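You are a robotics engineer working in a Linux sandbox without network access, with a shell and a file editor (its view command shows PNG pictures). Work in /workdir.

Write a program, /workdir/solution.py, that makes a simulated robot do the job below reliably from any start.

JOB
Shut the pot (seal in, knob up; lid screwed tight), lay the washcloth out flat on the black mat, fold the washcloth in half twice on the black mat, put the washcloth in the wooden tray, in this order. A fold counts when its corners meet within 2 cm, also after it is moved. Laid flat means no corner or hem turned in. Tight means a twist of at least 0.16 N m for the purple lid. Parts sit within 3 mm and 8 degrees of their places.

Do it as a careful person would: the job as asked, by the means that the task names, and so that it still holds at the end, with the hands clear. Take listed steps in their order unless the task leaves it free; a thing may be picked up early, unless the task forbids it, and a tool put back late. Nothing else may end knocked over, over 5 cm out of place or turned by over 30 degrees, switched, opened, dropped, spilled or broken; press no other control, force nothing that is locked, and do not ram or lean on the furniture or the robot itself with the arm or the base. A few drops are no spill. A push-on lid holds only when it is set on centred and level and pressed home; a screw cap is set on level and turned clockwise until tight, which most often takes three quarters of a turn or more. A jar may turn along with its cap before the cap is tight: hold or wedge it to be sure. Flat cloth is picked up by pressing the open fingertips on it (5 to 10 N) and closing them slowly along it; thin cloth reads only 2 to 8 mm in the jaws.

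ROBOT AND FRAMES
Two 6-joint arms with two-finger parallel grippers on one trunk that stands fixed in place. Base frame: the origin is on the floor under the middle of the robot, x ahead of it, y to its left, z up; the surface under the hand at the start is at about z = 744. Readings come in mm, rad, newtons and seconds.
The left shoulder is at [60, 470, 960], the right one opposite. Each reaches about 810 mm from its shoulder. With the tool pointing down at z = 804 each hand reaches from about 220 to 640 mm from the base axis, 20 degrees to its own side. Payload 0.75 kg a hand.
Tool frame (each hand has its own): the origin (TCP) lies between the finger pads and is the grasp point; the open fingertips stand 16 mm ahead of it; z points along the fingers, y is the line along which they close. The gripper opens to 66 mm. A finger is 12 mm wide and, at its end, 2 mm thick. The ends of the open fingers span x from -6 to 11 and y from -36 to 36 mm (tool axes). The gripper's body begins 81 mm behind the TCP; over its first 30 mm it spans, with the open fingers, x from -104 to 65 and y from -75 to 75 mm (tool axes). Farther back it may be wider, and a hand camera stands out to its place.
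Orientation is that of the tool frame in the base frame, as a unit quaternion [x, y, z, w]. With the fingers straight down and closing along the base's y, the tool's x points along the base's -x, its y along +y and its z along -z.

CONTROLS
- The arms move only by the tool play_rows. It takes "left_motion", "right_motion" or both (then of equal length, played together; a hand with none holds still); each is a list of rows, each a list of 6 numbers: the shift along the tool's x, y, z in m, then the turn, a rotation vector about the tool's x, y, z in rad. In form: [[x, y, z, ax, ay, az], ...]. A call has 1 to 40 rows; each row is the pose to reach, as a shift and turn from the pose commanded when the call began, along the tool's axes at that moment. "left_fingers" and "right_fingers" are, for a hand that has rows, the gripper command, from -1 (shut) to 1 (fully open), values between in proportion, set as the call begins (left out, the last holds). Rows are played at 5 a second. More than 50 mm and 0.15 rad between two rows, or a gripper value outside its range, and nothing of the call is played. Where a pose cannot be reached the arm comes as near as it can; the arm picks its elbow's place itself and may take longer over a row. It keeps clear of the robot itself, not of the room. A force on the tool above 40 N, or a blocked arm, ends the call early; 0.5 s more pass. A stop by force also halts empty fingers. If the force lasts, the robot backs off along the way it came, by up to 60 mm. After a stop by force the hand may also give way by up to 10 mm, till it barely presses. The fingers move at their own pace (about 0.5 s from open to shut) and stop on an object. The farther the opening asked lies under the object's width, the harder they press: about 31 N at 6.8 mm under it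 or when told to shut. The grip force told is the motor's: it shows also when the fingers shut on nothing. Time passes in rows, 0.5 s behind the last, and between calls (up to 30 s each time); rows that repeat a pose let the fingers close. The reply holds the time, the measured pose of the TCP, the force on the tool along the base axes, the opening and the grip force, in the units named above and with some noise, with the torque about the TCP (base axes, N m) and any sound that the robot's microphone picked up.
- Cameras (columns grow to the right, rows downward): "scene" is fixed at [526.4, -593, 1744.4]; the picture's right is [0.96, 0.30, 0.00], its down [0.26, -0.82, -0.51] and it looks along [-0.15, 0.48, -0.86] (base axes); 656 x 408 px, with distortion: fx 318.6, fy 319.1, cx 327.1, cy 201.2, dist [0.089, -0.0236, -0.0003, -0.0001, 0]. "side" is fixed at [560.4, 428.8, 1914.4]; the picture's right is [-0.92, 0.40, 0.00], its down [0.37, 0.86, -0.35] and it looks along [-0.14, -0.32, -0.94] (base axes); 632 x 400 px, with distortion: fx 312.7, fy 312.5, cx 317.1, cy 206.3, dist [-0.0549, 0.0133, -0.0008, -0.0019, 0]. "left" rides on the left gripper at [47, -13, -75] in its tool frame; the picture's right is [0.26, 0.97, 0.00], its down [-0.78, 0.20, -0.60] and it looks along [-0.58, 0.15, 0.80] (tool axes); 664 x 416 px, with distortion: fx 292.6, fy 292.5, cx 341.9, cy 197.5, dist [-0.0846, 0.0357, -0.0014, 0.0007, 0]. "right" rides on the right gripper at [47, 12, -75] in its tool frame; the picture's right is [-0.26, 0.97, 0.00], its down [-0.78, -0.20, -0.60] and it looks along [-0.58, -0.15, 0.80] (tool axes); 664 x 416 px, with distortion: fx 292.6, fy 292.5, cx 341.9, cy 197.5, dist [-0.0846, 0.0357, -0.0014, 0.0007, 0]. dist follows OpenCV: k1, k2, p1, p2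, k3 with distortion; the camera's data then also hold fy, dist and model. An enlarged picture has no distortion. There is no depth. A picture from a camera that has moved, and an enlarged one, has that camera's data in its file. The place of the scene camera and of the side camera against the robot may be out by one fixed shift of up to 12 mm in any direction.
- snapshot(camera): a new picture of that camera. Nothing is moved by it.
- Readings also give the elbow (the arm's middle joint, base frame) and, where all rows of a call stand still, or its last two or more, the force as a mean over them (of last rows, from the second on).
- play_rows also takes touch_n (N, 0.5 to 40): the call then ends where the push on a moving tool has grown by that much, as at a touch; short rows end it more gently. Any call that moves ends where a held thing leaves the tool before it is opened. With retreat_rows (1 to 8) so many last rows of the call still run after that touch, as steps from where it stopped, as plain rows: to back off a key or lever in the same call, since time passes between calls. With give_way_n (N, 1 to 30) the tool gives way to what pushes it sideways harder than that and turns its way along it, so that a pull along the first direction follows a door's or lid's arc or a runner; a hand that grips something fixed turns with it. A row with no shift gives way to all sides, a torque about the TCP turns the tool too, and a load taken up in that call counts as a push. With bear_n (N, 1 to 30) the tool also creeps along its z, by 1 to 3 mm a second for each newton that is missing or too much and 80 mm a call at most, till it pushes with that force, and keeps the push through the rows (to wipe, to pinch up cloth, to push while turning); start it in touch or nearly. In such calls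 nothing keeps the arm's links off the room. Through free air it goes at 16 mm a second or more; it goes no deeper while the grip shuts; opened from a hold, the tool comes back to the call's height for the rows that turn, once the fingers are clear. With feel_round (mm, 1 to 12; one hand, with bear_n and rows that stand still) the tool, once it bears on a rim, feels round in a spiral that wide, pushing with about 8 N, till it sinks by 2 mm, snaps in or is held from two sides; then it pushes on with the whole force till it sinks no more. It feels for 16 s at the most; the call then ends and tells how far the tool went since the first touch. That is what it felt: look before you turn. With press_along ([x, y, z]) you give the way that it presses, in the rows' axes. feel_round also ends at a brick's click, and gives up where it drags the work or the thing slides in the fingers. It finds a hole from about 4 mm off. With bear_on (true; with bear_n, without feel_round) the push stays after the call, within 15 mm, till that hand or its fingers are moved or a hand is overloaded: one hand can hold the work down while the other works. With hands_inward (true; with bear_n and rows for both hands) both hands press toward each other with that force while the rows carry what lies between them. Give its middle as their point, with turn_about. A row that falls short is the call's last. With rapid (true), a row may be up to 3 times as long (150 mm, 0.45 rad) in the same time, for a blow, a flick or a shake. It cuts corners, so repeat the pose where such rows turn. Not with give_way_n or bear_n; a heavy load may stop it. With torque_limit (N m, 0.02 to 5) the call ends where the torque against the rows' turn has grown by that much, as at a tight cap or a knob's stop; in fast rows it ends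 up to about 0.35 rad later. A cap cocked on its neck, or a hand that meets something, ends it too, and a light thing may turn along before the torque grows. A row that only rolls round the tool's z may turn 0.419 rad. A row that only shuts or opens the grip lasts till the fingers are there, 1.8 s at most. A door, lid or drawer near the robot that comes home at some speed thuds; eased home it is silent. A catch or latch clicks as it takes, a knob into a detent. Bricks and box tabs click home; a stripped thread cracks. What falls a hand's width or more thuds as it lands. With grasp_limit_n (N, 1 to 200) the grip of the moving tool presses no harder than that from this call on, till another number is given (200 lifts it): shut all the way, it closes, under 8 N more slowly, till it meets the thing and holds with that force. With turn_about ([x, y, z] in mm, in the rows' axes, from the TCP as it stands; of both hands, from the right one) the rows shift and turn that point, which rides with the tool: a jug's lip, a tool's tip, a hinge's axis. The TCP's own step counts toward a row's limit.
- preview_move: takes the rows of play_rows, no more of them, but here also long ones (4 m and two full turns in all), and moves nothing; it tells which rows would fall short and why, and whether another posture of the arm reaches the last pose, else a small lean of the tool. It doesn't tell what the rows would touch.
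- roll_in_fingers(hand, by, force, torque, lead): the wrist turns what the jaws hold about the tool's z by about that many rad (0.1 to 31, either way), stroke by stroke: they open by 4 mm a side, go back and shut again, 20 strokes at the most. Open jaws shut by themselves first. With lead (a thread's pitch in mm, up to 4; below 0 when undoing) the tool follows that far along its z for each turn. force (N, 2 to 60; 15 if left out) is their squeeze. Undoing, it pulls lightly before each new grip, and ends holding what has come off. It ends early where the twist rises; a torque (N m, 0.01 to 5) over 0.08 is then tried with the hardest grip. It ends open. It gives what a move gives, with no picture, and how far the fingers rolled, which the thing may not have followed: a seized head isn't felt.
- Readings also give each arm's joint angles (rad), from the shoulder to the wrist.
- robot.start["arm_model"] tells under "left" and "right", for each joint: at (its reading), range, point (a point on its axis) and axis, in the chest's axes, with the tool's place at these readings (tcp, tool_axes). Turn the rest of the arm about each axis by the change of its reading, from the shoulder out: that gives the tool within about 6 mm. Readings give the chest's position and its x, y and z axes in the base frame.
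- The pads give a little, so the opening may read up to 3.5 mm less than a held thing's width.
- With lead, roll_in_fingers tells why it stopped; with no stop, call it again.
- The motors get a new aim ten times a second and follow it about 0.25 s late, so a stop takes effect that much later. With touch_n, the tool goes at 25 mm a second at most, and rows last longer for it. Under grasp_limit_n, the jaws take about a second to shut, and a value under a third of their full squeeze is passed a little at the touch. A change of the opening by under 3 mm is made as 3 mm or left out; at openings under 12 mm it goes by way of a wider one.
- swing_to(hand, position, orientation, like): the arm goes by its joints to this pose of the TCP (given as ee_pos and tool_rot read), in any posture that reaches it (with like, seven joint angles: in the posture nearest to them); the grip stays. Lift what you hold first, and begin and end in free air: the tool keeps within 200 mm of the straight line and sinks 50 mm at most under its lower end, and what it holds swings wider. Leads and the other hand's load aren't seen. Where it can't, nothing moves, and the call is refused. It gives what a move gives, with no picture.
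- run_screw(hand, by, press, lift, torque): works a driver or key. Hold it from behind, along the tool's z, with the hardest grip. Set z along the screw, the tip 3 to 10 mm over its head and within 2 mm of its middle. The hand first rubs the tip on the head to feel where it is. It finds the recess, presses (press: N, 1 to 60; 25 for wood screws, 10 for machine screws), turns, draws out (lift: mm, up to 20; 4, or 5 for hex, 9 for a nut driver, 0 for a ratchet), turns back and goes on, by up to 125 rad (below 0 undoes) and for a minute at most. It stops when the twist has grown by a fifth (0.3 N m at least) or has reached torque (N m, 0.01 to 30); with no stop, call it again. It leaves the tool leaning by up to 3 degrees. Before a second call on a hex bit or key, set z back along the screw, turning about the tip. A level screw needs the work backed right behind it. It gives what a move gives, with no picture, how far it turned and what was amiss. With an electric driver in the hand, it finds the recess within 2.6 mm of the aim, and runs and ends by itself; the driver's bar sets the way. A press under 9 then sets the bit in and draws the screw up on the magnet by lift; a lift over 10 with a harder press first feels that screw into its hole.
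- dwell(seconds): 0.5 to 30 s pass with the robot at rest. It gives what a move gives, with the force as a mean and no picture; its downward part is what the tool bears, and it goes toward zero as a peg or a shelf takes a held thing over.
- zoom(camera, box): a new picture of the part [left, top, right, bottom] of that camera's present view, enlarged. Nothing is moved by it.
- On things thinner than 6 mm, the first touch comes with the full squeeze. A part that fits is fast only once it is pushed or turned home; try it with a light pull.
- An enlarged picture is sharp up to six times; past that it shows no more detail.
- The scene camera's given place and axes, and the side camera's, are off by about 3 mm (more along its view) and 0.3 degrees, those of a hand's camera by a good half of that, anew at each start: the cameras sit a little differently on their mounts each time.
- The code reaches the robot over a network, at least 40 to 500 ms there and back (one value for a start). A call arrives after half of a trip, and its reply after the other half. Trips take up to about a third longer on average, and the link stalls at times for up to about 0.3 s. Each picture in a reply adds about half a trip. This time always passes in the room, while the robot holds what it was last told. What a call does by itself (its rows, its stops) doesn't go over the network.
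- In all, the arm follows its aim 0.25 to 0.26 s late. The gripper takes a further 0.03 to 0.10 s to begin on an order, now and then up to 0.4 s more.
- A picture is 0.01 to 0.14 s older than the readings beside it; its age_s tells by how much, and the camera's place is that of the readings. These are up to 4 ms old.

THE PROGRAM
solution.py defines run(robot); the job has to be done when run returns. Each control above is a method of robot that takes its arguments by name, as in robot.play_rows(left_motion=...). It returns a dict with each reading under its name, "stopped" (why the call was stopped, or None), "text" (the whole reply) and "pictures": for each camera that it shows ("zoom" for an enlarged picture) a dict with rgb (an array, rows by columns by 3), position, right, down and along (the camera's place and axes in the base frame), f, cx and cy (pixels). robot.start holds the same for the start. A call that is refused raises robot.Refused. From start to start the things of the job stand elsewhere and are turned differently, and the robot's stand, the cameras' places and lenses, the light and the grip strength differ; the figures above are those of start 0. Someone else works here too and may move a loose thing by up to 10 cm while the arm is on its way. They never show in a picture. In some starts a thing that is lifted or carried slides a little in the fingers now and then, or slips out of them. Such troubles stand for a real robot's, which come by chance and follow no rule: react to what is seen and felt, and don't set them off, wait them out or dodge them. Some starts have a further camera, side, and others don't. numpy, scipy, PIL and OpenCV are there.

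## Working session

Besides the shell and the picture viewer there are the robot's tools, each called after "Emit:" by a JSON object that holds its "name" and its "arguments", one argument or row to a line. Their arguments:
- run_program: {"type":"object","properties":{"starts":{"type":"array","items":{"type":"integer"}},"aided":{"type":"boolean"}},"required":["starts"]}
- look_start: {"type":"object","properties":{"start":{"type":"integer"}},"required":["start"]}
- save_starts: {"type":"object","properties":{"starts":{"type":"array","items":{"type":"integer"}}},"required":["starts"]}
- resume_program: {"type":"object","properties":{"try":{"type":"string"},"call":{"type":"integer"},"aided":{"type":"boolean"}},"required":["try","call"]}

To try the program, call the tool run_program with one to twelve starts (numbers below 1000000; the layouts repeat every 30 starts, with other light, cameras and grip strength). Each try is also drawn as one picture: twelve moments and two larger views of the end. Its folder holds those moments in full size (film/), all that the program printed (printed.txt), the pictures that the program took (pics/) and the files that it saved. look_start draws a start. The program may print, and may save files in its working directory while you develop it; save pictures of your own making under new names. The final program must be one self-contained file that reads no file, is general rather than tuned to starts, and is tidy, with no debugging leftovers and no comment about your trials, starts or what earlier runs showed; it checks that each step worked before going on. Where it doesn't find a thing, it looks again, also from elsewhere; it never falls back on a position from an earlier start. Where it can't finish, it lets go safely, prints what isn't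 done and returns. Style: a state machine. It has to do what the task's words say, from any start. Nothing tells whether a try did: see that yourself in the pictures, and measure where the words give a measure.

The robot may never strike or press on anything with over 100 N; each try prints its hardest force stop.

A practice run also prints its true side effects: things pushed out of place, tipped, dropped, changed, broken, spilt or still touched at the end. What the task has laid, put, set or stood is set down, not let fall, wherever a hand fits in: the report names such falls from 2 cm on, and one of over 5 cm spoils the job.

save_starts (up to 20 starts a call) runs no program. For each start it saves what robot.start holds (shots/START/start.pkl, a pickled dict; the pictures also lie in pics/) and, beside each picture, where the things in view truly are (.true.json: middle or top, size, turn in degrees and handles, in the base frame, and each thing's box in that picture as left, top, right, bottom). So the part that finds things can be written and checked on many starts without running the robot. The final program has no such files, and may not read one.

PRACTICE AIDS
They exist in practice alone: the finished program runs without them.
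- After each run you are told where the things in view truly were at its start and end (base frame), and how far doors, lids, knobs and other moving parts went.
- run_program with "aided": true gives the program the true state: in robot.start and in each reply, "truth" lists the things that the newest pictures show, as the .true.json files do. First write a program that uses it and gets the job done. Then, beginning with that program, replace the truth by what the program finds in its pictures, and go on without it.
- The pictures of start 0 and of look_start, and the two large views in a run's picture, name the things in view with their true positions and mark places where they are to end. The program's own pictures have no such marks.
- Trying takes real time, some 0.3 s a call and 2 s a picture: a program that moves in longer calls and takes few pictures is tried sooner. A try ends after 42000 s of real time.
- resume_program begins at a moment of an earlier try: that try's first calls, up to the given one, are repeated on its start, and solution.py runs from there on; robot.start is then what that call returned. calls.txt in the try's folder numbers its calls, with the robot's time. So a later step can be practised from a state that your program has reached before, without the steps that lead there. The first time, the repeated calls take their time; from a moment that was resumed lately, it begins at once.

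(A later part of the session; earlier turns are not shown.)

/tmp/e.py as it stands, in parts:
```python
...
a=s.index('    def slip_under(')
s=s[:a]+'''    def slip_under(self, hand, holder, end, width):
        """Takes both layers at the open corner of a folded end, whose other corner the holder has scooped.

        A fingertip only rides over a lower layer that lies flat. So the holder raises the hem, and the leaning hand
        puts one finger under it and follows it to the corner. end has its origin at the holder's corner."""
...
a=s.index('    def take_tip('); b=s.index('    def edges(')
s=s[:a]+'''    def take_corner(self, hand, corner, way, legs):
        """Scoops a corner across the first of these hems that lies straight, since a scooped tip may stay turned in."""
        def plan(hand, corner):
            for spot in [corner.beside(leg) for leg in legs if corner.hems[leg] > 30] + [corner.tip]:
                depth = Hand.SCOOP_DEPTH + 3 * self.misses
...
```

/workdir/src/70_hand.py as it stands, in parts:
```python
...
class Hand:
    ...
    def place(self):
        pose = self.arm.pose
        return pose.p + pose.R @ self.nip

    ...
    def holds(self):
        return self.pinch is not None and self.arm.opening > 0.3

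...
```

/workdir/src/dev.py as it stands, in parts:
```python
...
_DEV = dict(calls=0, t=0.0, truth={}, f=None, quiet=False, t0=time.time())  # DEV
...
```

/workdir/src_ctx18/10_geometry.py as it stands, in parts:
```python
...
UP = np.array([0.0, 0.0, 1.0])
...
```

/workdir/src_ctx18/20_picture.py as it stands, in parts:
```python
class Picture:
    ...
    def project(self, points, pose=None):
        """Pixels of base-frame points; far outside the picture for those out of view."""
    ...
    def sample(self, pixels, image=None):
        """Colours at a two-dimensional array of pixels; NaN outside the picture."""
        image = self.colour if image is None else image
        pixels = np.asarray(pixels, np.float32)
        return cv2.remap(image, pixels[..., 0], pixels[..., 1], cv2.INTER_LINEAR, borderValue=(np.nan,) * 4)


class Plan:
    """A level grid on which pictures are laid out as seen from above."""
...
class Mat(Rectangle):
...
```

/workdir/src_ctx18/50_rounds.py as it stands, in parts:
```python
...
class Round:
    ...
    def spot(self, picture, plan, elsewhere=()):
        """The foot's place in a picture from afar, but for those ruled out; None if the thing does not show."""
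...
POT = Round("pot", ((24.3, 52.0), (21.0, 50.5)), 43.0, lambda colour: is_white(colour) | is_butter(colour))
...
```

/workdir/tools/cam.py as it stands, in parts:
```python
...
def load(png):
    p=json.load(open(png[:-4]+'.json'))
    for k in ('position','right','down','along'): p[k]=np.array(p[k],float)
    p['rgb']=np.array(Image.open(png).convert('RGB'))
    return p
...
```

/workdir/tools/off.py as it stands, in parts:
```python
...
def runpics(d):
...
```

```bash
cd /workdir && G='REL\|TAIL\|TROUBLE\|STOP\|stopped' X='the torque' W=175 ./lg 168_start13 168_start15 168_start7 168_start4 168_start21 | grep -v "hang BR\|close by" | cut -c1-170
```

```text
== runs/168_start13/
[49 60s]    stopped: stopped in row 4 (left hand): the force on the tool passed its limit at 42 N (the readings are from after the stop); the commanded pose is now the me
[52 64s] TROUBLE press_seal the seal is not home
[162 261s] REL flat 1 0 3 2 BR [634,-144,1] TR-BR [-295,3,3] BL [643,149,6] TL-BL [-297,3,-4]
[181 289s] REL fold1 BR [460,-155,4] TR-BR [-2,-4,0] BL [466,140,6] TL-BL [-4,-1,-5]
[183 291s] REL start BR [460,-155,4] TR-BR [-2,-4,0] BL [466,140,6] TL-BL [-4,-1,-5]
[201 317s] REL pinched BR [460,-146,4] TR-BR [-2,-6,0] BL [452,133,31] TL-BL [1,0,-5]
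[207 328s] REL tail BR [460,65,1] TR-BR [-9,11,0] BL [472,-22,132] TL-BL [2,2,-6]
[208 328s] TAIL off plan [ 0.5 -1.7] turn [-1.8 -6.8] notch [-11.5  12.5] at [454.3  68.5]
[212 330s] TAIL off plan [ 0.4 -0.1] turn [ 1.6 -2. ] notch [-10.8  13. ] at [454.7  68.4]
[214 333s] REL placed BR [460,65,1] TR-BR [-9,10,0] BL [451,62,36] TL-BL [1,-1,-6] BL-BR [-9,-3,35] ALL 37.3 xy 14.0
[223 343s] REL fold2 BR [460,65,1] TR-BR [-12,15,0] BL [453,72,12] TL-BL [-3,3,-8] BL-BR [-7,7,11] ALL 19.2 xy 19.2
[237 361s] REL clamped BR [460,65,1] TR-BR [-12,15,0] BL [459,67,13] TL-BL [-8,9,-9] BL-BR [-1,2,12] ALL 20.8 xy 19.2
[241 369s] REL in tray BR [511,-280,3] TR-BR [-6,18,0] BL [515,-280,13] TL-BL [-8,17,-7] BL-BR [4,0,10] ALL 22.9 xy 20.6
[247 375s] REL stowed BR [511,-280,3] TR-BR [-6,19,0] BL [515,-280,13] TL-BL [-8,17,-7] BL-BR [4,0,10] ALL 23.7 xy 21.5
[251 377s] TROUBLE stow the folds have come apart
== runs/168_start15/
[194 407s] REL flat 3 2 1 0 BR [641,-125,1] TR-BR [-294,-23,5] BL [623,165,1] TL-BL [-281,-27,10]
[213 442s] REL fold1 BR [459,-156,1] TR-BR [-3,-7,0] BL [468,135,5] TL-BL [-2,-4,-4]
[215 446s] REL start BR [459,-156,1] TR-BR [-3,-7,0] BL [468,135,5] TL-BL [-2,-4,-4]
[233 477s] REL pinched BR [458,-146,2] TR-BR [-2,-10,-1] BL [450,129,30] TL-BL [4,-3,-9]
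[239 491s] REL tail BR [449,63,15] TR-BR [-9,17,3] BL [470,-22,126] TL-BL [4,-1,-10]
[240 491s] TAIL off plan [-9.8 18.6] turn [5.3 9.2] notch [-3.1  1.7] at [439.3  85.6]
[244 494s] TAIL off plan [ 1.  -1.5] turn [-2.9  1. ] notch [-1.5  1.2] at [440.8  84.6]
[246 499s] REL placed BR [450,65,12] TR-BR [-10,16,4] BL [435,73,40] TL-BL [4,-3,-10] BL-BR [-15,8,28] ALL 32.8 xy 18.9
[255 511s] REL fold2 BR [451,68,6] TR-BR [-10,15,-4] BL [438,81,9] TL-BL [1,-1,-5] BL-BR [-13,13,3] ALL 18.6 xy 18.4
[269 535s] REL clamped BR [452,68,6] TR-BR [-11,15,-4] BL [445,74,9] TL-BL [-6,5,-5] BL-BR [-7,6,3] ALL 19.0 xy 18.6
[273 546s] REL in tray BR [582,-270,4] TR-BR [-6,14,-1] BL [578,-259,9] TL-BL [-1,1,-4] BL-BR [-4,11,5] ALL 15.3 xy 15.2
[279 553s] REL stowed BR [585,-420,14] TR-BR [3,54,-11] BL [588,-370,7] TL-BL [1,4,-3] BL-BR [3,50,-7] ALL 55.2 xy 54.1
[283 558s] TROUBLE stow the cloth does not lie within the tray
== runs/168_start7/
[45 63s] TROUBLE insert_seal the seal was not found
[115 170s]    stopped: stopped in row 40 (left hand): the force on the tool passed its limit at 44 N (the readings are from after the stop); the commanded pose is now the
[225 381s] REL flat 0 3 2 1 BR [658,-122,1] TR-BR [-294,-29,0] BL [632,169,1] TL-BL [-292,-32,2]
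[244 410s] REL fold1 BR [493,-185,4] TR-BR [-4,-3,-3] BL [490,109,3] TL-BL [-1,-2,-2]
[246 412s] REL start BR [493,-185,4] TR-BR [-4,-3,-3] BL [490,109,3] TL-BL [-1,-2,-2]
[264 439s] REL pinched BR [489,-172,4] TR-BR [-2,-5,-3] BL [479,105,32] TL-BL [-1,0,-4]
[270 450s] REL tail BR [523,69,5] TR-BR [-22,12,-4] BL [511,-13,133] TL-BL [0,-1,-5]
[271 450s] TAIL off plan [21.4 -2.7] turn [ -6.4 -47.6] notch [-24.8  11.7] at [511.6  72.6]
[275 452s] TAIL off plan [-0.2 -1.5] turn [  2.4 -32.3] notch [-24.8  14.9] at [511.5  71.1]
[277 456s] REL placed BR [523,69,4] TR-BR [-22,13,-3] BL [512,73,36] TL-BL [-1,-2,-5] BL-BR [-11,4,32] ALL 37.8 xy 25.6
[286 466s] REL fold2 BR [524,69,4] TR-BR [-25,16,-3] BL [513,89,3] TL-BL [-1,-4,-2] BL-BR [-11,20,-1] ALL 29.8 xy 29.7
[300 484s] REL clamped BR [524,68,1] TR-BR [-25,16,0] BL [517,81,4] TL-BL [-3,0,-3] BL-BR [-7,13,3] ALL 29.7 xy 29.7
[304 493s] REL in tray BR [594,-286,3] TR-BR [-19,21,0] BL [590,-273,6] TL-BL [-1,1,-3] BL-BR [-4,13,3] ALL 28.3 xy 28.3
[310 499s] REL stowed BR [594,-285,3] TR-BR [-19,20,0] BL [590,-272,6] TL-BL [-1,0,-3] BL-BR [-4,13,3] ALL 27.6 xy 27.6
== runs/168_start4/
[358 709s] REL flat 3 2 1 0 BR [648,-151,1] TR-BR [-295,1,4] BL [652,139,4] TL-BL [-292,4,6]
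[377 740s] REL fold1 BR [484,-205,1] TR-BR [-3,-1,0] BL [488,86,9] TL-BL [0,4,-8]
[379 743s] REL start BR [484,-205,1] TR-BR [-3,-1,0] BL [488,86,9] TL-BL [0,4,-8]
[397 777s] REL pinched BR [483,-188,1] TR-BR [-4,-9,0] BL [472,82,39] TL-BL [4,2,-9]
[403 789s] REL tail BR [497,61,13] TR-BR [-11,15,2] BL [504,-18,134] TL-BL [4,1,-10]
[404 789s] TAIL off plan [7.  0.4] turn [0.2 0.9] notch [-13.8  17. ] at [493.6  72.1]
[408 792s] TAIL off plan [-1.1  0.1] turn [0.1 0.3] notch [-13.   15.7] at [492.5  71.9]
[410 796s] REL placed BR [498,64,11] TR-BR [-11,13,2] BL [488,70,41] TL-BL [3,-1,-10] BL-BR [-10,6,30] ALL 32.2 xy 17.0
[419 807s] REL fold2 BR [500,66,6] TR-BR [-17,20,-3] BL [487,85,13] TL-BL [-1,0,-10] BL-BR [-13,19,7] ALL 26.4 xy 26.2
== runs/168_start21/
[228 395s] REL flat 1 0 3 2 BR [620,-155,4] TR-BR [-295,12,4] BL [636,135,1] TL-BL [-297,13,0]
[247 423s] REL fold1 BR [458,-207,5] TR-BR [-3,-2,-4] BL [469,89,6] TL-BL [-2,0,-2]
[249 425s] REL start BR [458,-207,5] TR-BR [-3,-2,-4] BL [469,89,6] TL-BL [-2,0,-2]
[262 447s]    stopped: stopped in row 8 (left hand): the force on the tool passed its limit at 43 N (the readings are from after the stop) (hand on the other arm); the co
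[262 447s] TROUBLE fold_twice the finger did not get under the cloth
[414 710s] REL flat 2 1 0 3 BR [636,-145,4] TR-BR [-294,0,5] BL [640,150,1] TL-BL [-297,0,0]
[433 738s] REL fold1 BR [459,-209,7] TR-BR [-3,-2,-6] BL [468,85,2] TL-BL [-1,2,-1]
[435 740s] REL start BR [459,-209,7] TR-BR [-3,-2,-6] BL [468,85,2] TL-BL [-1,2,-1]
[453 766s] REL pinched BR [457,-195,8] TR-BR [-2,-5,-7] BL [457,83,32] TL-BL [-1,0,-2]
[459 778s] REL tail BR [454,69,1] TR-BR [-13,7,6] BL [475,-18,136] TL-BL [-2,0,-2]
[460 778s] TAIL off plan [-7.4  2.6] turn [0.6 3.4] notch [-13.6  10.2] at [445.6  70.7]
[464 779s] TAIL off plan [ 0.5 -0.3] turn [-0.7  1.7] notch [-12.8  10.8] at [446.1  70.6]
[466 782s] REL placed BR [454,69,1] TR-BR [-13,7,6] BL [446,68,40] TL-BL [-2,-1,-3] BL-BR [-8,-1,39] ALL 39.8 xy 14.8
[475 792s] REL fold2 BR [454,69,1] TR-BR [-12,8,1] BL [449,76,4] TL-BL [-4,1,-1] BL-BR [-5,7,3] ALL 14.5 xy 14.4
```

```bash
cd /workdir && G='spot\|measure\|TROUBLE\|mat \|  T \|round\|pot' W=200 ./lg 168_start16 | head -30; ls runs/168_start16 | head -30; cat src/50_rounds.py
```

```text
== runs/168_start16/
[0 0s] mat [542.3   7.3] 0.1 off [2.3 7.3 0. ]
[20 26s] STATE look_into_pot 1
[22 29s] spot pot None
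[36 54s] TROUBLE look_into_pot the pot was not found
[40 60s] STATE look_into_pot 2
[40 60s] spot pot None
[56 90s] TROUBLE look_into_pot the pot was not found
[60 95s] STATE look_into_pot 3
[60 95s] spot pot None
[76 124s] TROUBLE look_into_pot the pot was not found
[80 130s] STATE look_into_pot 4
[80 130s] spot pot None
[96 159s] TROUBLE look_into_pot the pot was not found
[100 165s] STATE look_into_pot 5
[100 165s] spot pot None
[116 194s] TROUBLE look_into_pot the pot was not found
[120 200s] STATE look_into_pot 6
[120 200s] spot pot None
[136 229s] TROUBLE look_into_pot the pot was not found
[140 235s] STATE look_into_pot 7
[140 235s] spot pot None
[156 264s] TROUBLE look_into_pot the pot was not found
[160 269s] STATE look_into_pot 8
[160 269s] spot pot None
[176 298s] TROUBLE look_into_pot the pot was not found
[180 304s] STATE look_into_pot 9
[180 304s] spot pot None
[196 332s] TROUBLE look_into_pot the pot was not found
[200 338s] STATE look_into_pot 10
calls.txt
d037_trouble.jpg
d057_trouble.jpg
d077_trouble.jpg
d097_trouble.jpg
d117_trouble.jpg
d137_trouble.jpg
d157_trouble.jpg
d177_trouble.jpg
d197_trouble.jpg
d217_trouble.jpg
film
film.png
lags.pkl
log.txt
pics
pics.pkl
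printed.txt
solution.py
def edge_field(picture, blur):
    """Each edge's direction as a doubled angle, of length 1 along the edge's ridge."""
    colour = cv2.GaussianBlur(picture.colour, (0, 0), blur)
    gx, gy = (cv2.Sobel(colour, -1, *order) / 8 for order in ((1, 0), (0, 1)))
    strength = cv2.dilate((gx * gx + gy * gy).sum(axis=2), disc(1.5 * blur + 1)) + (0.02 / (blur + 0.8)) ** 2
    return np.dstack([(gx * gx - gy * gy).sum(axis=2), (2 * gx * gy).sum(axis=2)]) / strength[..., None]


class Round:
    """A round thing, known by the colour of its face and by level circles (radius, height over its foot)."""

    RING = at_height(heading(np.linspace(0, 2 * np.pi, 60, endpoint=False)).T, 0.0)

    def __init__(self, name, circles, face_height, has_colour):
        self.name, self.circles, self.face_height, self.has_colour = name, circles, face_height, has_colour
        self.radius, self.height = circles[0]

    def box(self, foot, margin):
        return np.concatenate([foot + self.RING * (self.radius + margin) + z * UP for z in (0, self.height)])

    def fit(self, picture, foot, reach, step, rise=0.0):
        """The foot within reach, and within rise in height, at which the circles lie best on edges; how well they do."""
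        sight = foot + self.height * UP - picture.pose.p
        field = edge_field(picture, max(0.6, 0.8 * step * picture.focal[0] / length(sight)))
        shifts = np.arange(-reach, reach + 0.01, step)
        x, y, z = np.meshgrid(shifts, shifts, np.arange(-rise, rise + 0.01, 2 * step))
        feet = foot + np.column_stack([x.ravel(), y.ravel(), 0 * z.ravel()]) + z.reshape(-1, 1) * sight / sight[2]
        score = -0.01 * np.abs(z.ravel())
        for radius, height in self.circles:
            circle = radius * self.RING + height * UP
            pixels = picture.project(foot + circle)
            nx, ny = across(unit(np.roll(pixels, 1, axis=0) - np.roll(pixels, -1, axis=0))).T
            found = np.nan_to_num(picture.sample(picture.project(feet[:, None] + circle), field))
            score += (found[..., 0] * (nx * nx - ny * ny) + found[..., 1] * 2 * nx * ny).mean(axis=1) / len(self.circles)
        return feet[np.argmax(score)], float(score.max())

    def coloured(self, picture, foot, has_colour=None):
        """The share of the face that has the thing's colour, or another."""
        face = foot + self.face_height * UP + np.array([9, 12, 15])[:, None, None] * self.RING
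        return float((has_colour or self.has_colour)(picture.sample(picture.project(face))).mean())

    def measure(self, picture, foot, reach=14.0, rise=0.0, held=False):
        """The foot's exact place in a close picture; None if the thing is not near there."""
        foot = self.fit(picture, foot, reach, 1.0, rise)[0]
        foot, score = self.fit(picture, foot, 1.5, 0.25, 2.0)
        log("measure", self.name, foot, round(score, 2), round(self.coloured(picture, foot), 2))  # DEV
        dump_round(self, picture, foot)  # DEV
        if held:
            return foot if score > 0.22 else None
        return foot if score > 0.4 and self.coloured(picture, foot) > 0.3 else None

    def spot(self, picture, plan, elsewhere=()):
        """The foot's place in a picture from afar, but for those ruled out; None if the thing does not show."""
        face = self.has_colour(plan.draw(picture, TABLE_Z + self.face_height)).astype(np.float32)
        inner, outer = (cv2.blur(face, (int(size / plan.step),) * 2) for size in (28, 90))
        likeness = inner - outer
        best, best_score = None, 0.45
        for _ in range(6):
            cell = np.unravel_index(np.argmax(likeness), likeness.shape)
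            if likeness[cell] < 0.25:
                break
            likeness[np.linalg.norm(plan.xy - plan.xy[cell], axis=2) < 35] = 0
            foot = self.fit(picture, at_height(plan.xy[cell], TABLE_Z), 15.0, 1.5)[0]
            foot, score = self.fit(picture, foot, 1.5, 0.5)
            _DEV.setdefault('spots', []).append((foot, score, self.coloured(picture, foot)))  # DEV
            if (score > best_score and self.coloured(picture, foot) > 0.6
                    and all(length(foot - place) > 25 for place in elsewhere)):
                best, best_score = foot, score
        return best


def is_white(colour):
    return (np.abs(colour[..., 0] + 0.42) < 0.21) & (np.abs(colour[..., 1]) < 0.12) & (colour[..., 2] > -0.75)


def is_purple(colour):
    return colour[..., 1] < -0.17


def is_butter(colour):
    return (np.abs(colour[..., 0] + 0.9) < 0.27) & (np.abs(colour[..., 1] - 0.08) < 0.12)


SEAL = Round("seal", ((20.6, 2.0),), 2.0, is_white)
LID = Round("lid", ((26.9, 21.0),), 21.0, is_purple)
POT = Round("pot", ((24.3, 52.0), (21.0, 50.5)), 43.0, lambda colour: is_white(colour) | is_butter(colour))
CAPPED_POT = Round("capped pot", ((26.9, 66.0),), 66.0, is_purple)
```

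```bash
cd /workdir && ls runs/168_start16/pics | head -30; cat tools/off.py; cat src/20_picture.py | sed -n 1,201p; python3 - <<'E'
import pickle
for r in ('16','25'):
    P=pickle.load(open(f'/workdir/runs/168_start{r}/pics.pkl','rb'))
    k=sorted(P); print(k[:30]); t=P[22]['truth']; print({n:(t[n].get('centre'),t[n].get('top')) for n in t})
E
```

```text
000_left.json
000_left.png
000_right.json
000_right.png
000_scene.json
000_scene.png
000_side.json
000_side.png
002_left.json
002_left.png
003_right.json
003_right.png
006_left.json
006_left.png
007_right.json
007_right.png
009_left.json
009_left.png
010_right.json
010_right.png
013_left.json
013_left.png
014_right.json
014_right.png
016_left.json
016_left.png
017_right.json
017_right.png
020_left.json
020_left.png
# offline access to the solution's code
import glob, pickle, numpy as np
src=''.join(open(f).read() for f in ['/workdir/src/10_geometry.py','/workdir/src/dev.py']+sorted(glob.glob('/workdir/src/[2-8]*.py')))
exec(compile(src,'sol','exec'))
_DEV['quiet']=True
def start(s): return pickle.load(open(f'/workdir/shots/{s}/start.pkl','rb'))
def runpics(d):
    out={}
    for n,r in pickle.load(open(d+'/pics.pkl','rb')).items():
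        if r['rgb'] is None: continue
        p=Picture(dict(rgb=cv2.imdecode(r['rgb'],1),position=r['pose'][0],right=r['pose'][1][:,0],down=r['pose'][1][:,1],along=r['pose'][1][:,2],f=r['focal'][0],fy=r['focal'][1],cx=r['centre'][0],cy=r['centre'][1],dist=r['distortion']),r['table_colour'])
        p.camera=r['camera']; p.truth=r['truth']; p.number=n
        if r.get('tool'): p.tool=Pose(*r['tool'])
        if r.get('hidden') is not None: p.hidden=cv2.imdecode(r['hidden'],0).astype(np.float32)
        out[n]=p
    return out
class Picture:
    """A camera picture. Its colours are (blue, green, light) log ratios to the table's."""

    def __init__(self, data, table_colour=None):
        self.rgb = np.asarray(data["rgb"])
        self.pose = Pose(data["position"], np.column_stack([data[k] for k in ("right", "down", "along")]))
        self.focal = np.array([data["f"], data.get("fy", data["f"])], float)
        self.centre = np.array([data["cx"], data["cy"]], float)
        self.distortion = np.array(data.get("dist", np.zeros(5)), float)
        self.size = np.array(self.rgb.shape[1::-1])
        smooth = cv2.GaussianBlur(self.rgb.astype(np.float32), (0, 0), 0.8) + 3
        red, green, blue = np.log(smooth).transpose(2, 0, 1)
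        colour = np.dstack([blue - red, green - (red + blue) / 2, np.log(smooth.mean(axis=2))])
        if table_colour is None:
            lit = colour[colour[..., 2] > np.log(45)]
            table_colour = np.median(lit[lit[:, 0] > np.percentile(lit[:, 0], 98) - 0.15], axis=0)
        self.table_colour = table_colour
        self.colour = (colour - table_colour).astype(np.float32)
        self.hidden = np.zeros(self.rgb.shape[:2], np.float32)

    def project(self, points, pose=None):
        """Pixels of base-frame points; far outside the picture for those out of view."""
        pose = pose or self.pose
        local = (np.asarray(points, float) - pose.p) @ pose.R
        depth = np.maximum(local[..., 2], 1e-3)
        x, y = np.clip(local[..., 0] / depth, -2, 2), np.clip(local[..., 1] / depth, -2, 2)
        k1, k2, p1, p2, k3 = self.distortion
        r2 = x * x + y * y
        gain = np.maximum(1 + r2 * (k1 + r2 * (k2 + r2 * k3)), 0.7)
        bent = np.stack([x * gain + 2 * p1 * x * y + p2 * (r2 + 2 * x * x),
                         y * gain + 2 * p2 * x * y + p1 * (r2 + 2 * y * y)], axis=-1)
        return self.centre + self.focal * bent

    def rays(self, pixels):
        pixels = np.asarray(pixels, float)
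        bent = ((pixels - self.centre) / self.focal).reshape(-1, 1, 2)
        straight = cv2.undistortPoints(bent, np.eye(3), self.distortion).reshape(pixels.shape)
        return unit(at_height(straight, 1.0) @ self.pose.R.T)

    def on_plane(self, pixels, z):
        rays = self.rays(pixels)
        return self.pose.p + rays * ((z - self.pose.p[2]) / np.minimum(rays[..., 2:], -1e-3))

    def holds(self, pixels, margin=0):
        return ((pixels >= margin) & (pixels <= self.size - 1 - margin)).all(axis=-1)

    def sample(self, pixels, image=None):
        """Colours at a two-dimensional array of pixels; NaN outside the picture."""
        image = self.colour if image is None else image
        pixels = np.asarray(pixels, np.float32)
        return cv2.remap(image, pixels[..., 0], pixels[..., 1], cv2.INTER_LINEAR, borderValue=(np.nan,) * 4)


class Plan:
    """A level grid on which pictures are laid out as seen from above."""

    def __init__(self, centre, half, step):
        half = np.broadcast_to(half, 2)
        self.corner = np.asarray(centre, float)[:2] + half
        self.step = float(step)
        self.shape = tuple(np.round(2 * half / step).astype(int) + 1)
        rows, columns = np.indices(self.shape)
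        self.xy = self.place(np.dstack([columns, rows]))

    def place(self, cells):
        return self.corner - self.step * np.asarray(cells, float)[..., ::-1]

    def cell(self, xy):
        return ((self.corner - np.asarray(xy, float)[..., :2]) / self.step)[..., ::-1]

    def draw(self, picture, z, image=None):
        return picture.sample(picture.project(at_height(self.xy, z)), image)


def disc(radius):
    size = 2 * int(round(radius)) + 1
    return cv2.getStructuringElement(cv2.MORPH_ELLIPSE, (size, size))


def is_table(colour):
    return (colour[..., 0] > -0.15) & (colour[..., 1] > -0.15) & (colour[..., 2] > -0.9)


def is_mat(colour):
    return (np.abs(colour[..., 0] + 0.34) < 0.15) & (np.abs(colour[..., 2] + 0.45) < 0.5)


class Rectangle:
    """A level frame: a middle and a turn."""

    def __init__(self, centre, yaw=0.0):
        self.centre = np.asarray(centre, float)
        self.yaw = float(yaw)
        self.axes = np.array([heading(yaw), across(heading(yaw))])

    def place(self, local):
        return self.centre + np.asarray(local, float) @ self.axes

    def local(self, xy):
        return (np.asarray(xy, float)[..., :2] - self.centre) @ self.axes.T


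class Mat(Rectangle):
    def holds(self, xy, margin=0.0):
        return bool((np.abs(self.local(xy)) < MAT_HALF - margin).all())

    def outline(self, per_side=40):
        """Points along the edge and the outward direction at each."""
        along = np.linspace(-0.96, 0.96, per_side)[:, None]
        normals = np.array([[1.0, 0], [-1, 0], [0, 1], [0, -1]])
        points = np.concatenate([(n + along * across(n)) * MAT_HALF for n in normals])
        return self.place(points), np.repeat(normals, per_side, axis=0) @ self.axes

    def match_edge(self, picture, reach):
        """Outline points that show as a step from mat to table within reach pixels."""
        points, outward = self.outline()
        facing = ((picture.pose.p[:2] - points) * outward).sum(axis=1) > 0
        points = at_height(points, np.where(facing, TABLE_Z, MAT_Z))
        pixels = picture.project(points)
        normals = across(unit(picture.project(points + at_height(across(outward), 0.0)) - pixels))
        normals *= np.sign(((picture.project(points + at_height(outward, 0.0)) - pixels) * normals).sum(axis=1))[:, None]
        offsets = np.arange(-reach - 4, reach + 4.1, 0.5)
        colour = picture.sample(pixels[:, None] + normals[:, None] * offsets[:, None])
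        mat, table, blue = is_mat(colour), is_table(colour), colour[..., 0]
        middle = (blue[:, :-16] + blue[:, 16:]) / 2
        before, after = blue[:, 8:-8] - middle, blue[:, 9:-7] - middle
        step = mat[:, :-16] & mat[:, 2:-14] & table[:, 14:-2] & table[:, 16:] & (before <= 0) & (after > 0)
        step &= blue[:, 16:] - blue[:, :-16] > 0.2
        nearest = np.argmin(np.where(step, np.abs(offsets[8:-8]), np.inf), axis=1)
        rows = np.flatnonzero(step.any(axis=1) & picture.holds(pixels, -reach))
        k = nearest[rows]
        offset = offsets[k + 8] + 0.5 * before[rows, k] / (before[rows, k] - after[rows, k])
        return EdgeMatch(picture, points[rows], pixels[rows] + normals[rows] * offset[:, None], normals[rows])


class EdgeMatch:
    def __init__(self, picture, points, pixels, normals):
        self.picture, self.points, self.pixels, self.normals = picture, points, pixels, normals

    def misses(self, pose):
        return ((self.picture.project(self.points, pose) - self.pixels) * self.normals).sum(axis=1)


def robust_fit(misses, spread, start=None, scale=1.0, rounds=6):
    """Parameters, a priori 0 +- spread, that bring misses(parameters) to 0 but for outliers."""
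    spread = np.asarray(spread, float)
    x = np.zeros(len(spread)) if start is None else start / spread
    for _ in range(rounds):
        r = misses(x * spread)
        jacobian = np.column_stack([(misses((x + d) * spread) - r) / 1e-3 for d in 1e-3 * np.eye(len(x))])
        step = np.zeros(len(x))
        for width in (8 * scale, 3 * scale, scale, scale):
            weighted = jacobian.T / (scale ** 2 * (1 + ((r + jacobian @ step) / width) ** 2))
            step = -np.linalg.solve(weighted @ jacobian + np.eye(len(x)), weighted @ r + x)
        x += step
        if np.abs(step).max() < 0.01:
            break
    return x * spread


def find_mat(picture):
    """The mat is the rectangle without table colour that has table colour all round."""
    plan = Plan([550, 0], [600, 700], 5)
    table = is_table(plan.draw(picture, MAT_Z)).astype(np.float32)

    def total(margin):
        size = (np.round((MAT_HALF + margin) / plan.step).astype(int) * 2 + 1)[::-1]
        return cv2.boxFilter(table, -1, tuple(size), normalize=False, borderType=cv2.BORDER_CONSTANT)

    score = total(20) - 2 * total(0) - 0.3 * total(-20)
    score /= 8 * MAT_HALF.mean() * 20 / plan.step ** 2
    best = np.unravel_index(np.argmax(score), score.shape)
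    if score[best] < 0.3:
        return None
    mat = Mat(plan.xy[best])
    for reach in (8, 4):
        match = mat.match_edge(picture, reach)
        if len(match.points) < 50:
            return None
        origin = at_height(mat.centre, 0.0)

        def misses(x):
            motion = Pose(origin + [x[0], x[1], 0], turn(x[2] * UP)) @ Pose(-origin, np.eye(3))
            return match.misses(motion.inverse() @ picture.pose)

        x = robust_fit(misses, [20, 20, 0.05])
        mat = Mat(mat.centre + x[:2], mat.yaw + x[2])
    return mat


def table_ends(pictures, mat):
    """How far the table goes ahead and to the left; walls may stand there."""
    plan = Plan(mat.centre, [500, 900], 4)
    points = []
    for picture in pictures:
        table = cv2.morphologyEx(is_table(plan.draw(picture, TABLE_Z)).astype(np.uint8), cv2.MORPH_OPEN, disc(2))
        labels, statistics = cv2.connectedComponentsWithStats(table)[1:3]
        points.append(plan.xy[(labels > 0) & (statistics[labels, cv2.CC_STAT_AREA] * plan.step ** 2 > 15000)])
    return np.percentile(np.concatenate(points), 99.8, axis=0)


[2, 3, 5, 6, 8, 9, 11, 12, 14, 15, 17, 18, 20, 22, 24, 26, 28, 30, 32, 34, 36, 37, 42, 44, 46, 48, 50, 52, 54, 56]
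{'body butter pot': ([360.0, 265.0, 766.0], None), 'white seal': ([435.0, 355.0, 746.0], None), 'purple lid': ([430.0, 463.0, 750.0], None), 'washcloth': ([623.0, 392.0, 761.0], None), 'black mat': (None, [540.0, 0.0, 744.0]), 'cloth tray': (None, [538.0, -396.0, 746.0]), 'wooden tray': ([538.0, -396.0, 754.0], None)}
[2, 3, 5, 6, 8, 9, 11, 12, 14, 15, 17, 18, 20, 22, 24, 26, 28, 30, 32, 34, 36, 37, 42, 44, 46, 48, 50, 52, 54, 56]
{'body butter pot': ([305.0, 290.0, 766.0], None), 'white seal': ([452.0, 281.0, 746.0], None), 'purple lid': ([493.0, 537.0, 750.0], None), 'washcloth': ([597.0, 357.0, 758.0], None), 'black mat': (None, [540.0, 0.0, 744.0]), 'cloth tray': (None, [560.0, -387.0, 746.0]), 'wooden tray': ([560.0, -387.0, 754.0], None)}
```

```bash
cd /workdir && cat > /tmp/a.py <<'E'
import sys; sys.path.insert(0,'/workdir/tools')
from off import *
ims=[]
for r in ('16','25'):
    P=runpics(f'/workdir/runs/168_start{r}')
    t=P[22].truth; pot=np.array(t['body butter pot']['centre']); pot[2]=740
    mat=Mat([540,5]); plan=Plan(mat.place([30,280]),[300,380],2)
    for n in (22,24,26,28,30,32,34,36):
        p=P[n]; _DEV['spots']=[]
        px=p.project(pot+[0,0,43]); 
        if not p.holds(px,10): continue
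        f=POT.spot(p,plan)
        face=pot+43*UP+np.array([9,12,15])[:,None,None]*POT.RING
        print(r,n,px,np.nanmedian(p.sample(p.project(face)).reshape(-1,3),0)*100,p.table_colour*100,[(a.round(),round(b,2),round(c,2)) for a,b,c in _DEV['spots']])
        x,y=px.astype(int); im=cv2.copyMakeBorder(p.rgb,60,60,60,60,0)[y:y+120,x:x+120]; ims.append(cv2.resize(im,(200,200)))
cv2.imwrite('/workdir/viz/a.png',np.hstack(ims[:7])[...,::-1])
E
python3 /tmp/a.py
```

```text
Traceback (most recent call last):
  File "/tmp/a.py", line 9, in <module>
    p=P[n]; _DEV['spots']=[]
            ^^^^
NameError: name '_DEV' is not defined
```

View /workdir/viz/a.png

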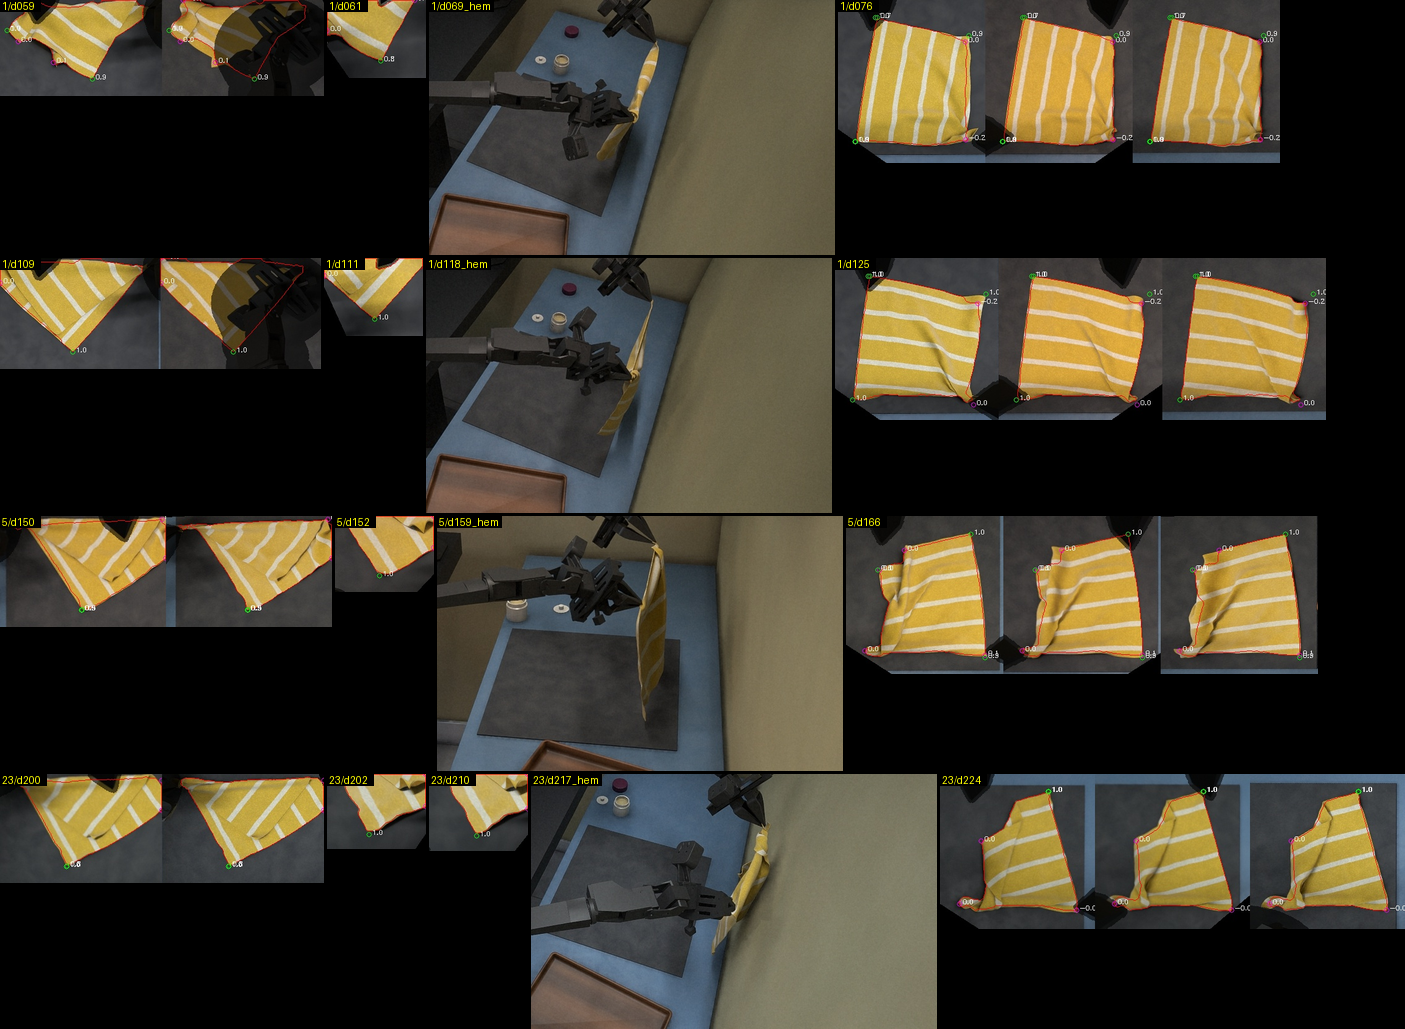

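```bash
cd /workdir && sed -i 's/^from off import \*/exec(open("\/workdir\/tools\/off.py").read())/' /tmp/a.py && python3 /tmp/a.py
```

```text
16 22 [273.4  70.6] [-41.4   0.8  57.1] [ 40.9  -0.3 497.2] [(array([430., 363., 740.]), 0.17, 0.93), (array([ 564., -112.,  740.]), 0.21, 1.0), (array([355., 276., 740.]), 0.34, 1.0), (array([676., 361., 740.]), 0.1, 0.69), (array([356., 628., 740.]), 0.12, 1.0), (array([684.,  20., 740.]), 0.17, 1.0)]
16 26 [409.7  11.1] [-45.6   2.3  56. ] [ 40.9  -0.3 497.2] [(array([429., 342., 740.]), 0.19, 0.91), (array([806., 452., 740.]), 0.22, 0.77), (array([363., 266., 740.]), 0.25, 0.93), (array([809., 274., 740.]), 0.21, 0.96), (array([688., 374., 740.]), 0.12, 0.66), (array([808., 132., 740.]), 0.26, 0.89)]
16 34 [223.  126.6] [ -38.1   -2.  -108.2] [ 40.9  -0.3 497.2] [(array([415., 373., 740.]), 0.23, 1.0), (array([678., 368., 740.]), 0.1, 0.53), (array([522., 672., 740.]), 0.04, 0.39), (array([316., 370., 740.]), 0.12, 0.59), (array([672., 146., 740.]), 0.19, 1.0), (array([370., -29., 740.]), 0.09, 1.0)]
25 22 [295.7  20.2] [-62.9   6.3  61.4] [ 27.9   1.3 463. ] [(array([431., 292., 740.]), 0.22, 1.0), (array([297., 294., 740.]), 0.43, 0.86), (array([ 536., -112.,  740.]), 0.15, 0.96), (array([350., 620., 740.]), 0.1, 0.97), (array([614., 492., 740.]), 0.1, 0.82), (array([350., -92., 740.]), 0.11, 0.89)]
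25 34 [244.2  89.9] [-59.1   6.3  53.3] [ 27.9   1.3 463. ] [(array([420., 298., 740.]), 0.22, 0.93), (array([262.,  14., 740.]), 0.12, 0.96), (array([264., 518., 740.]), 0.23, 0.79), (array([612., 358., 740.]), 0.23, 0.61), (array([258., 160., 740.]), 0.14, 1.0), (array([326., 101., 740.]), 0.08, 0.83)]
```

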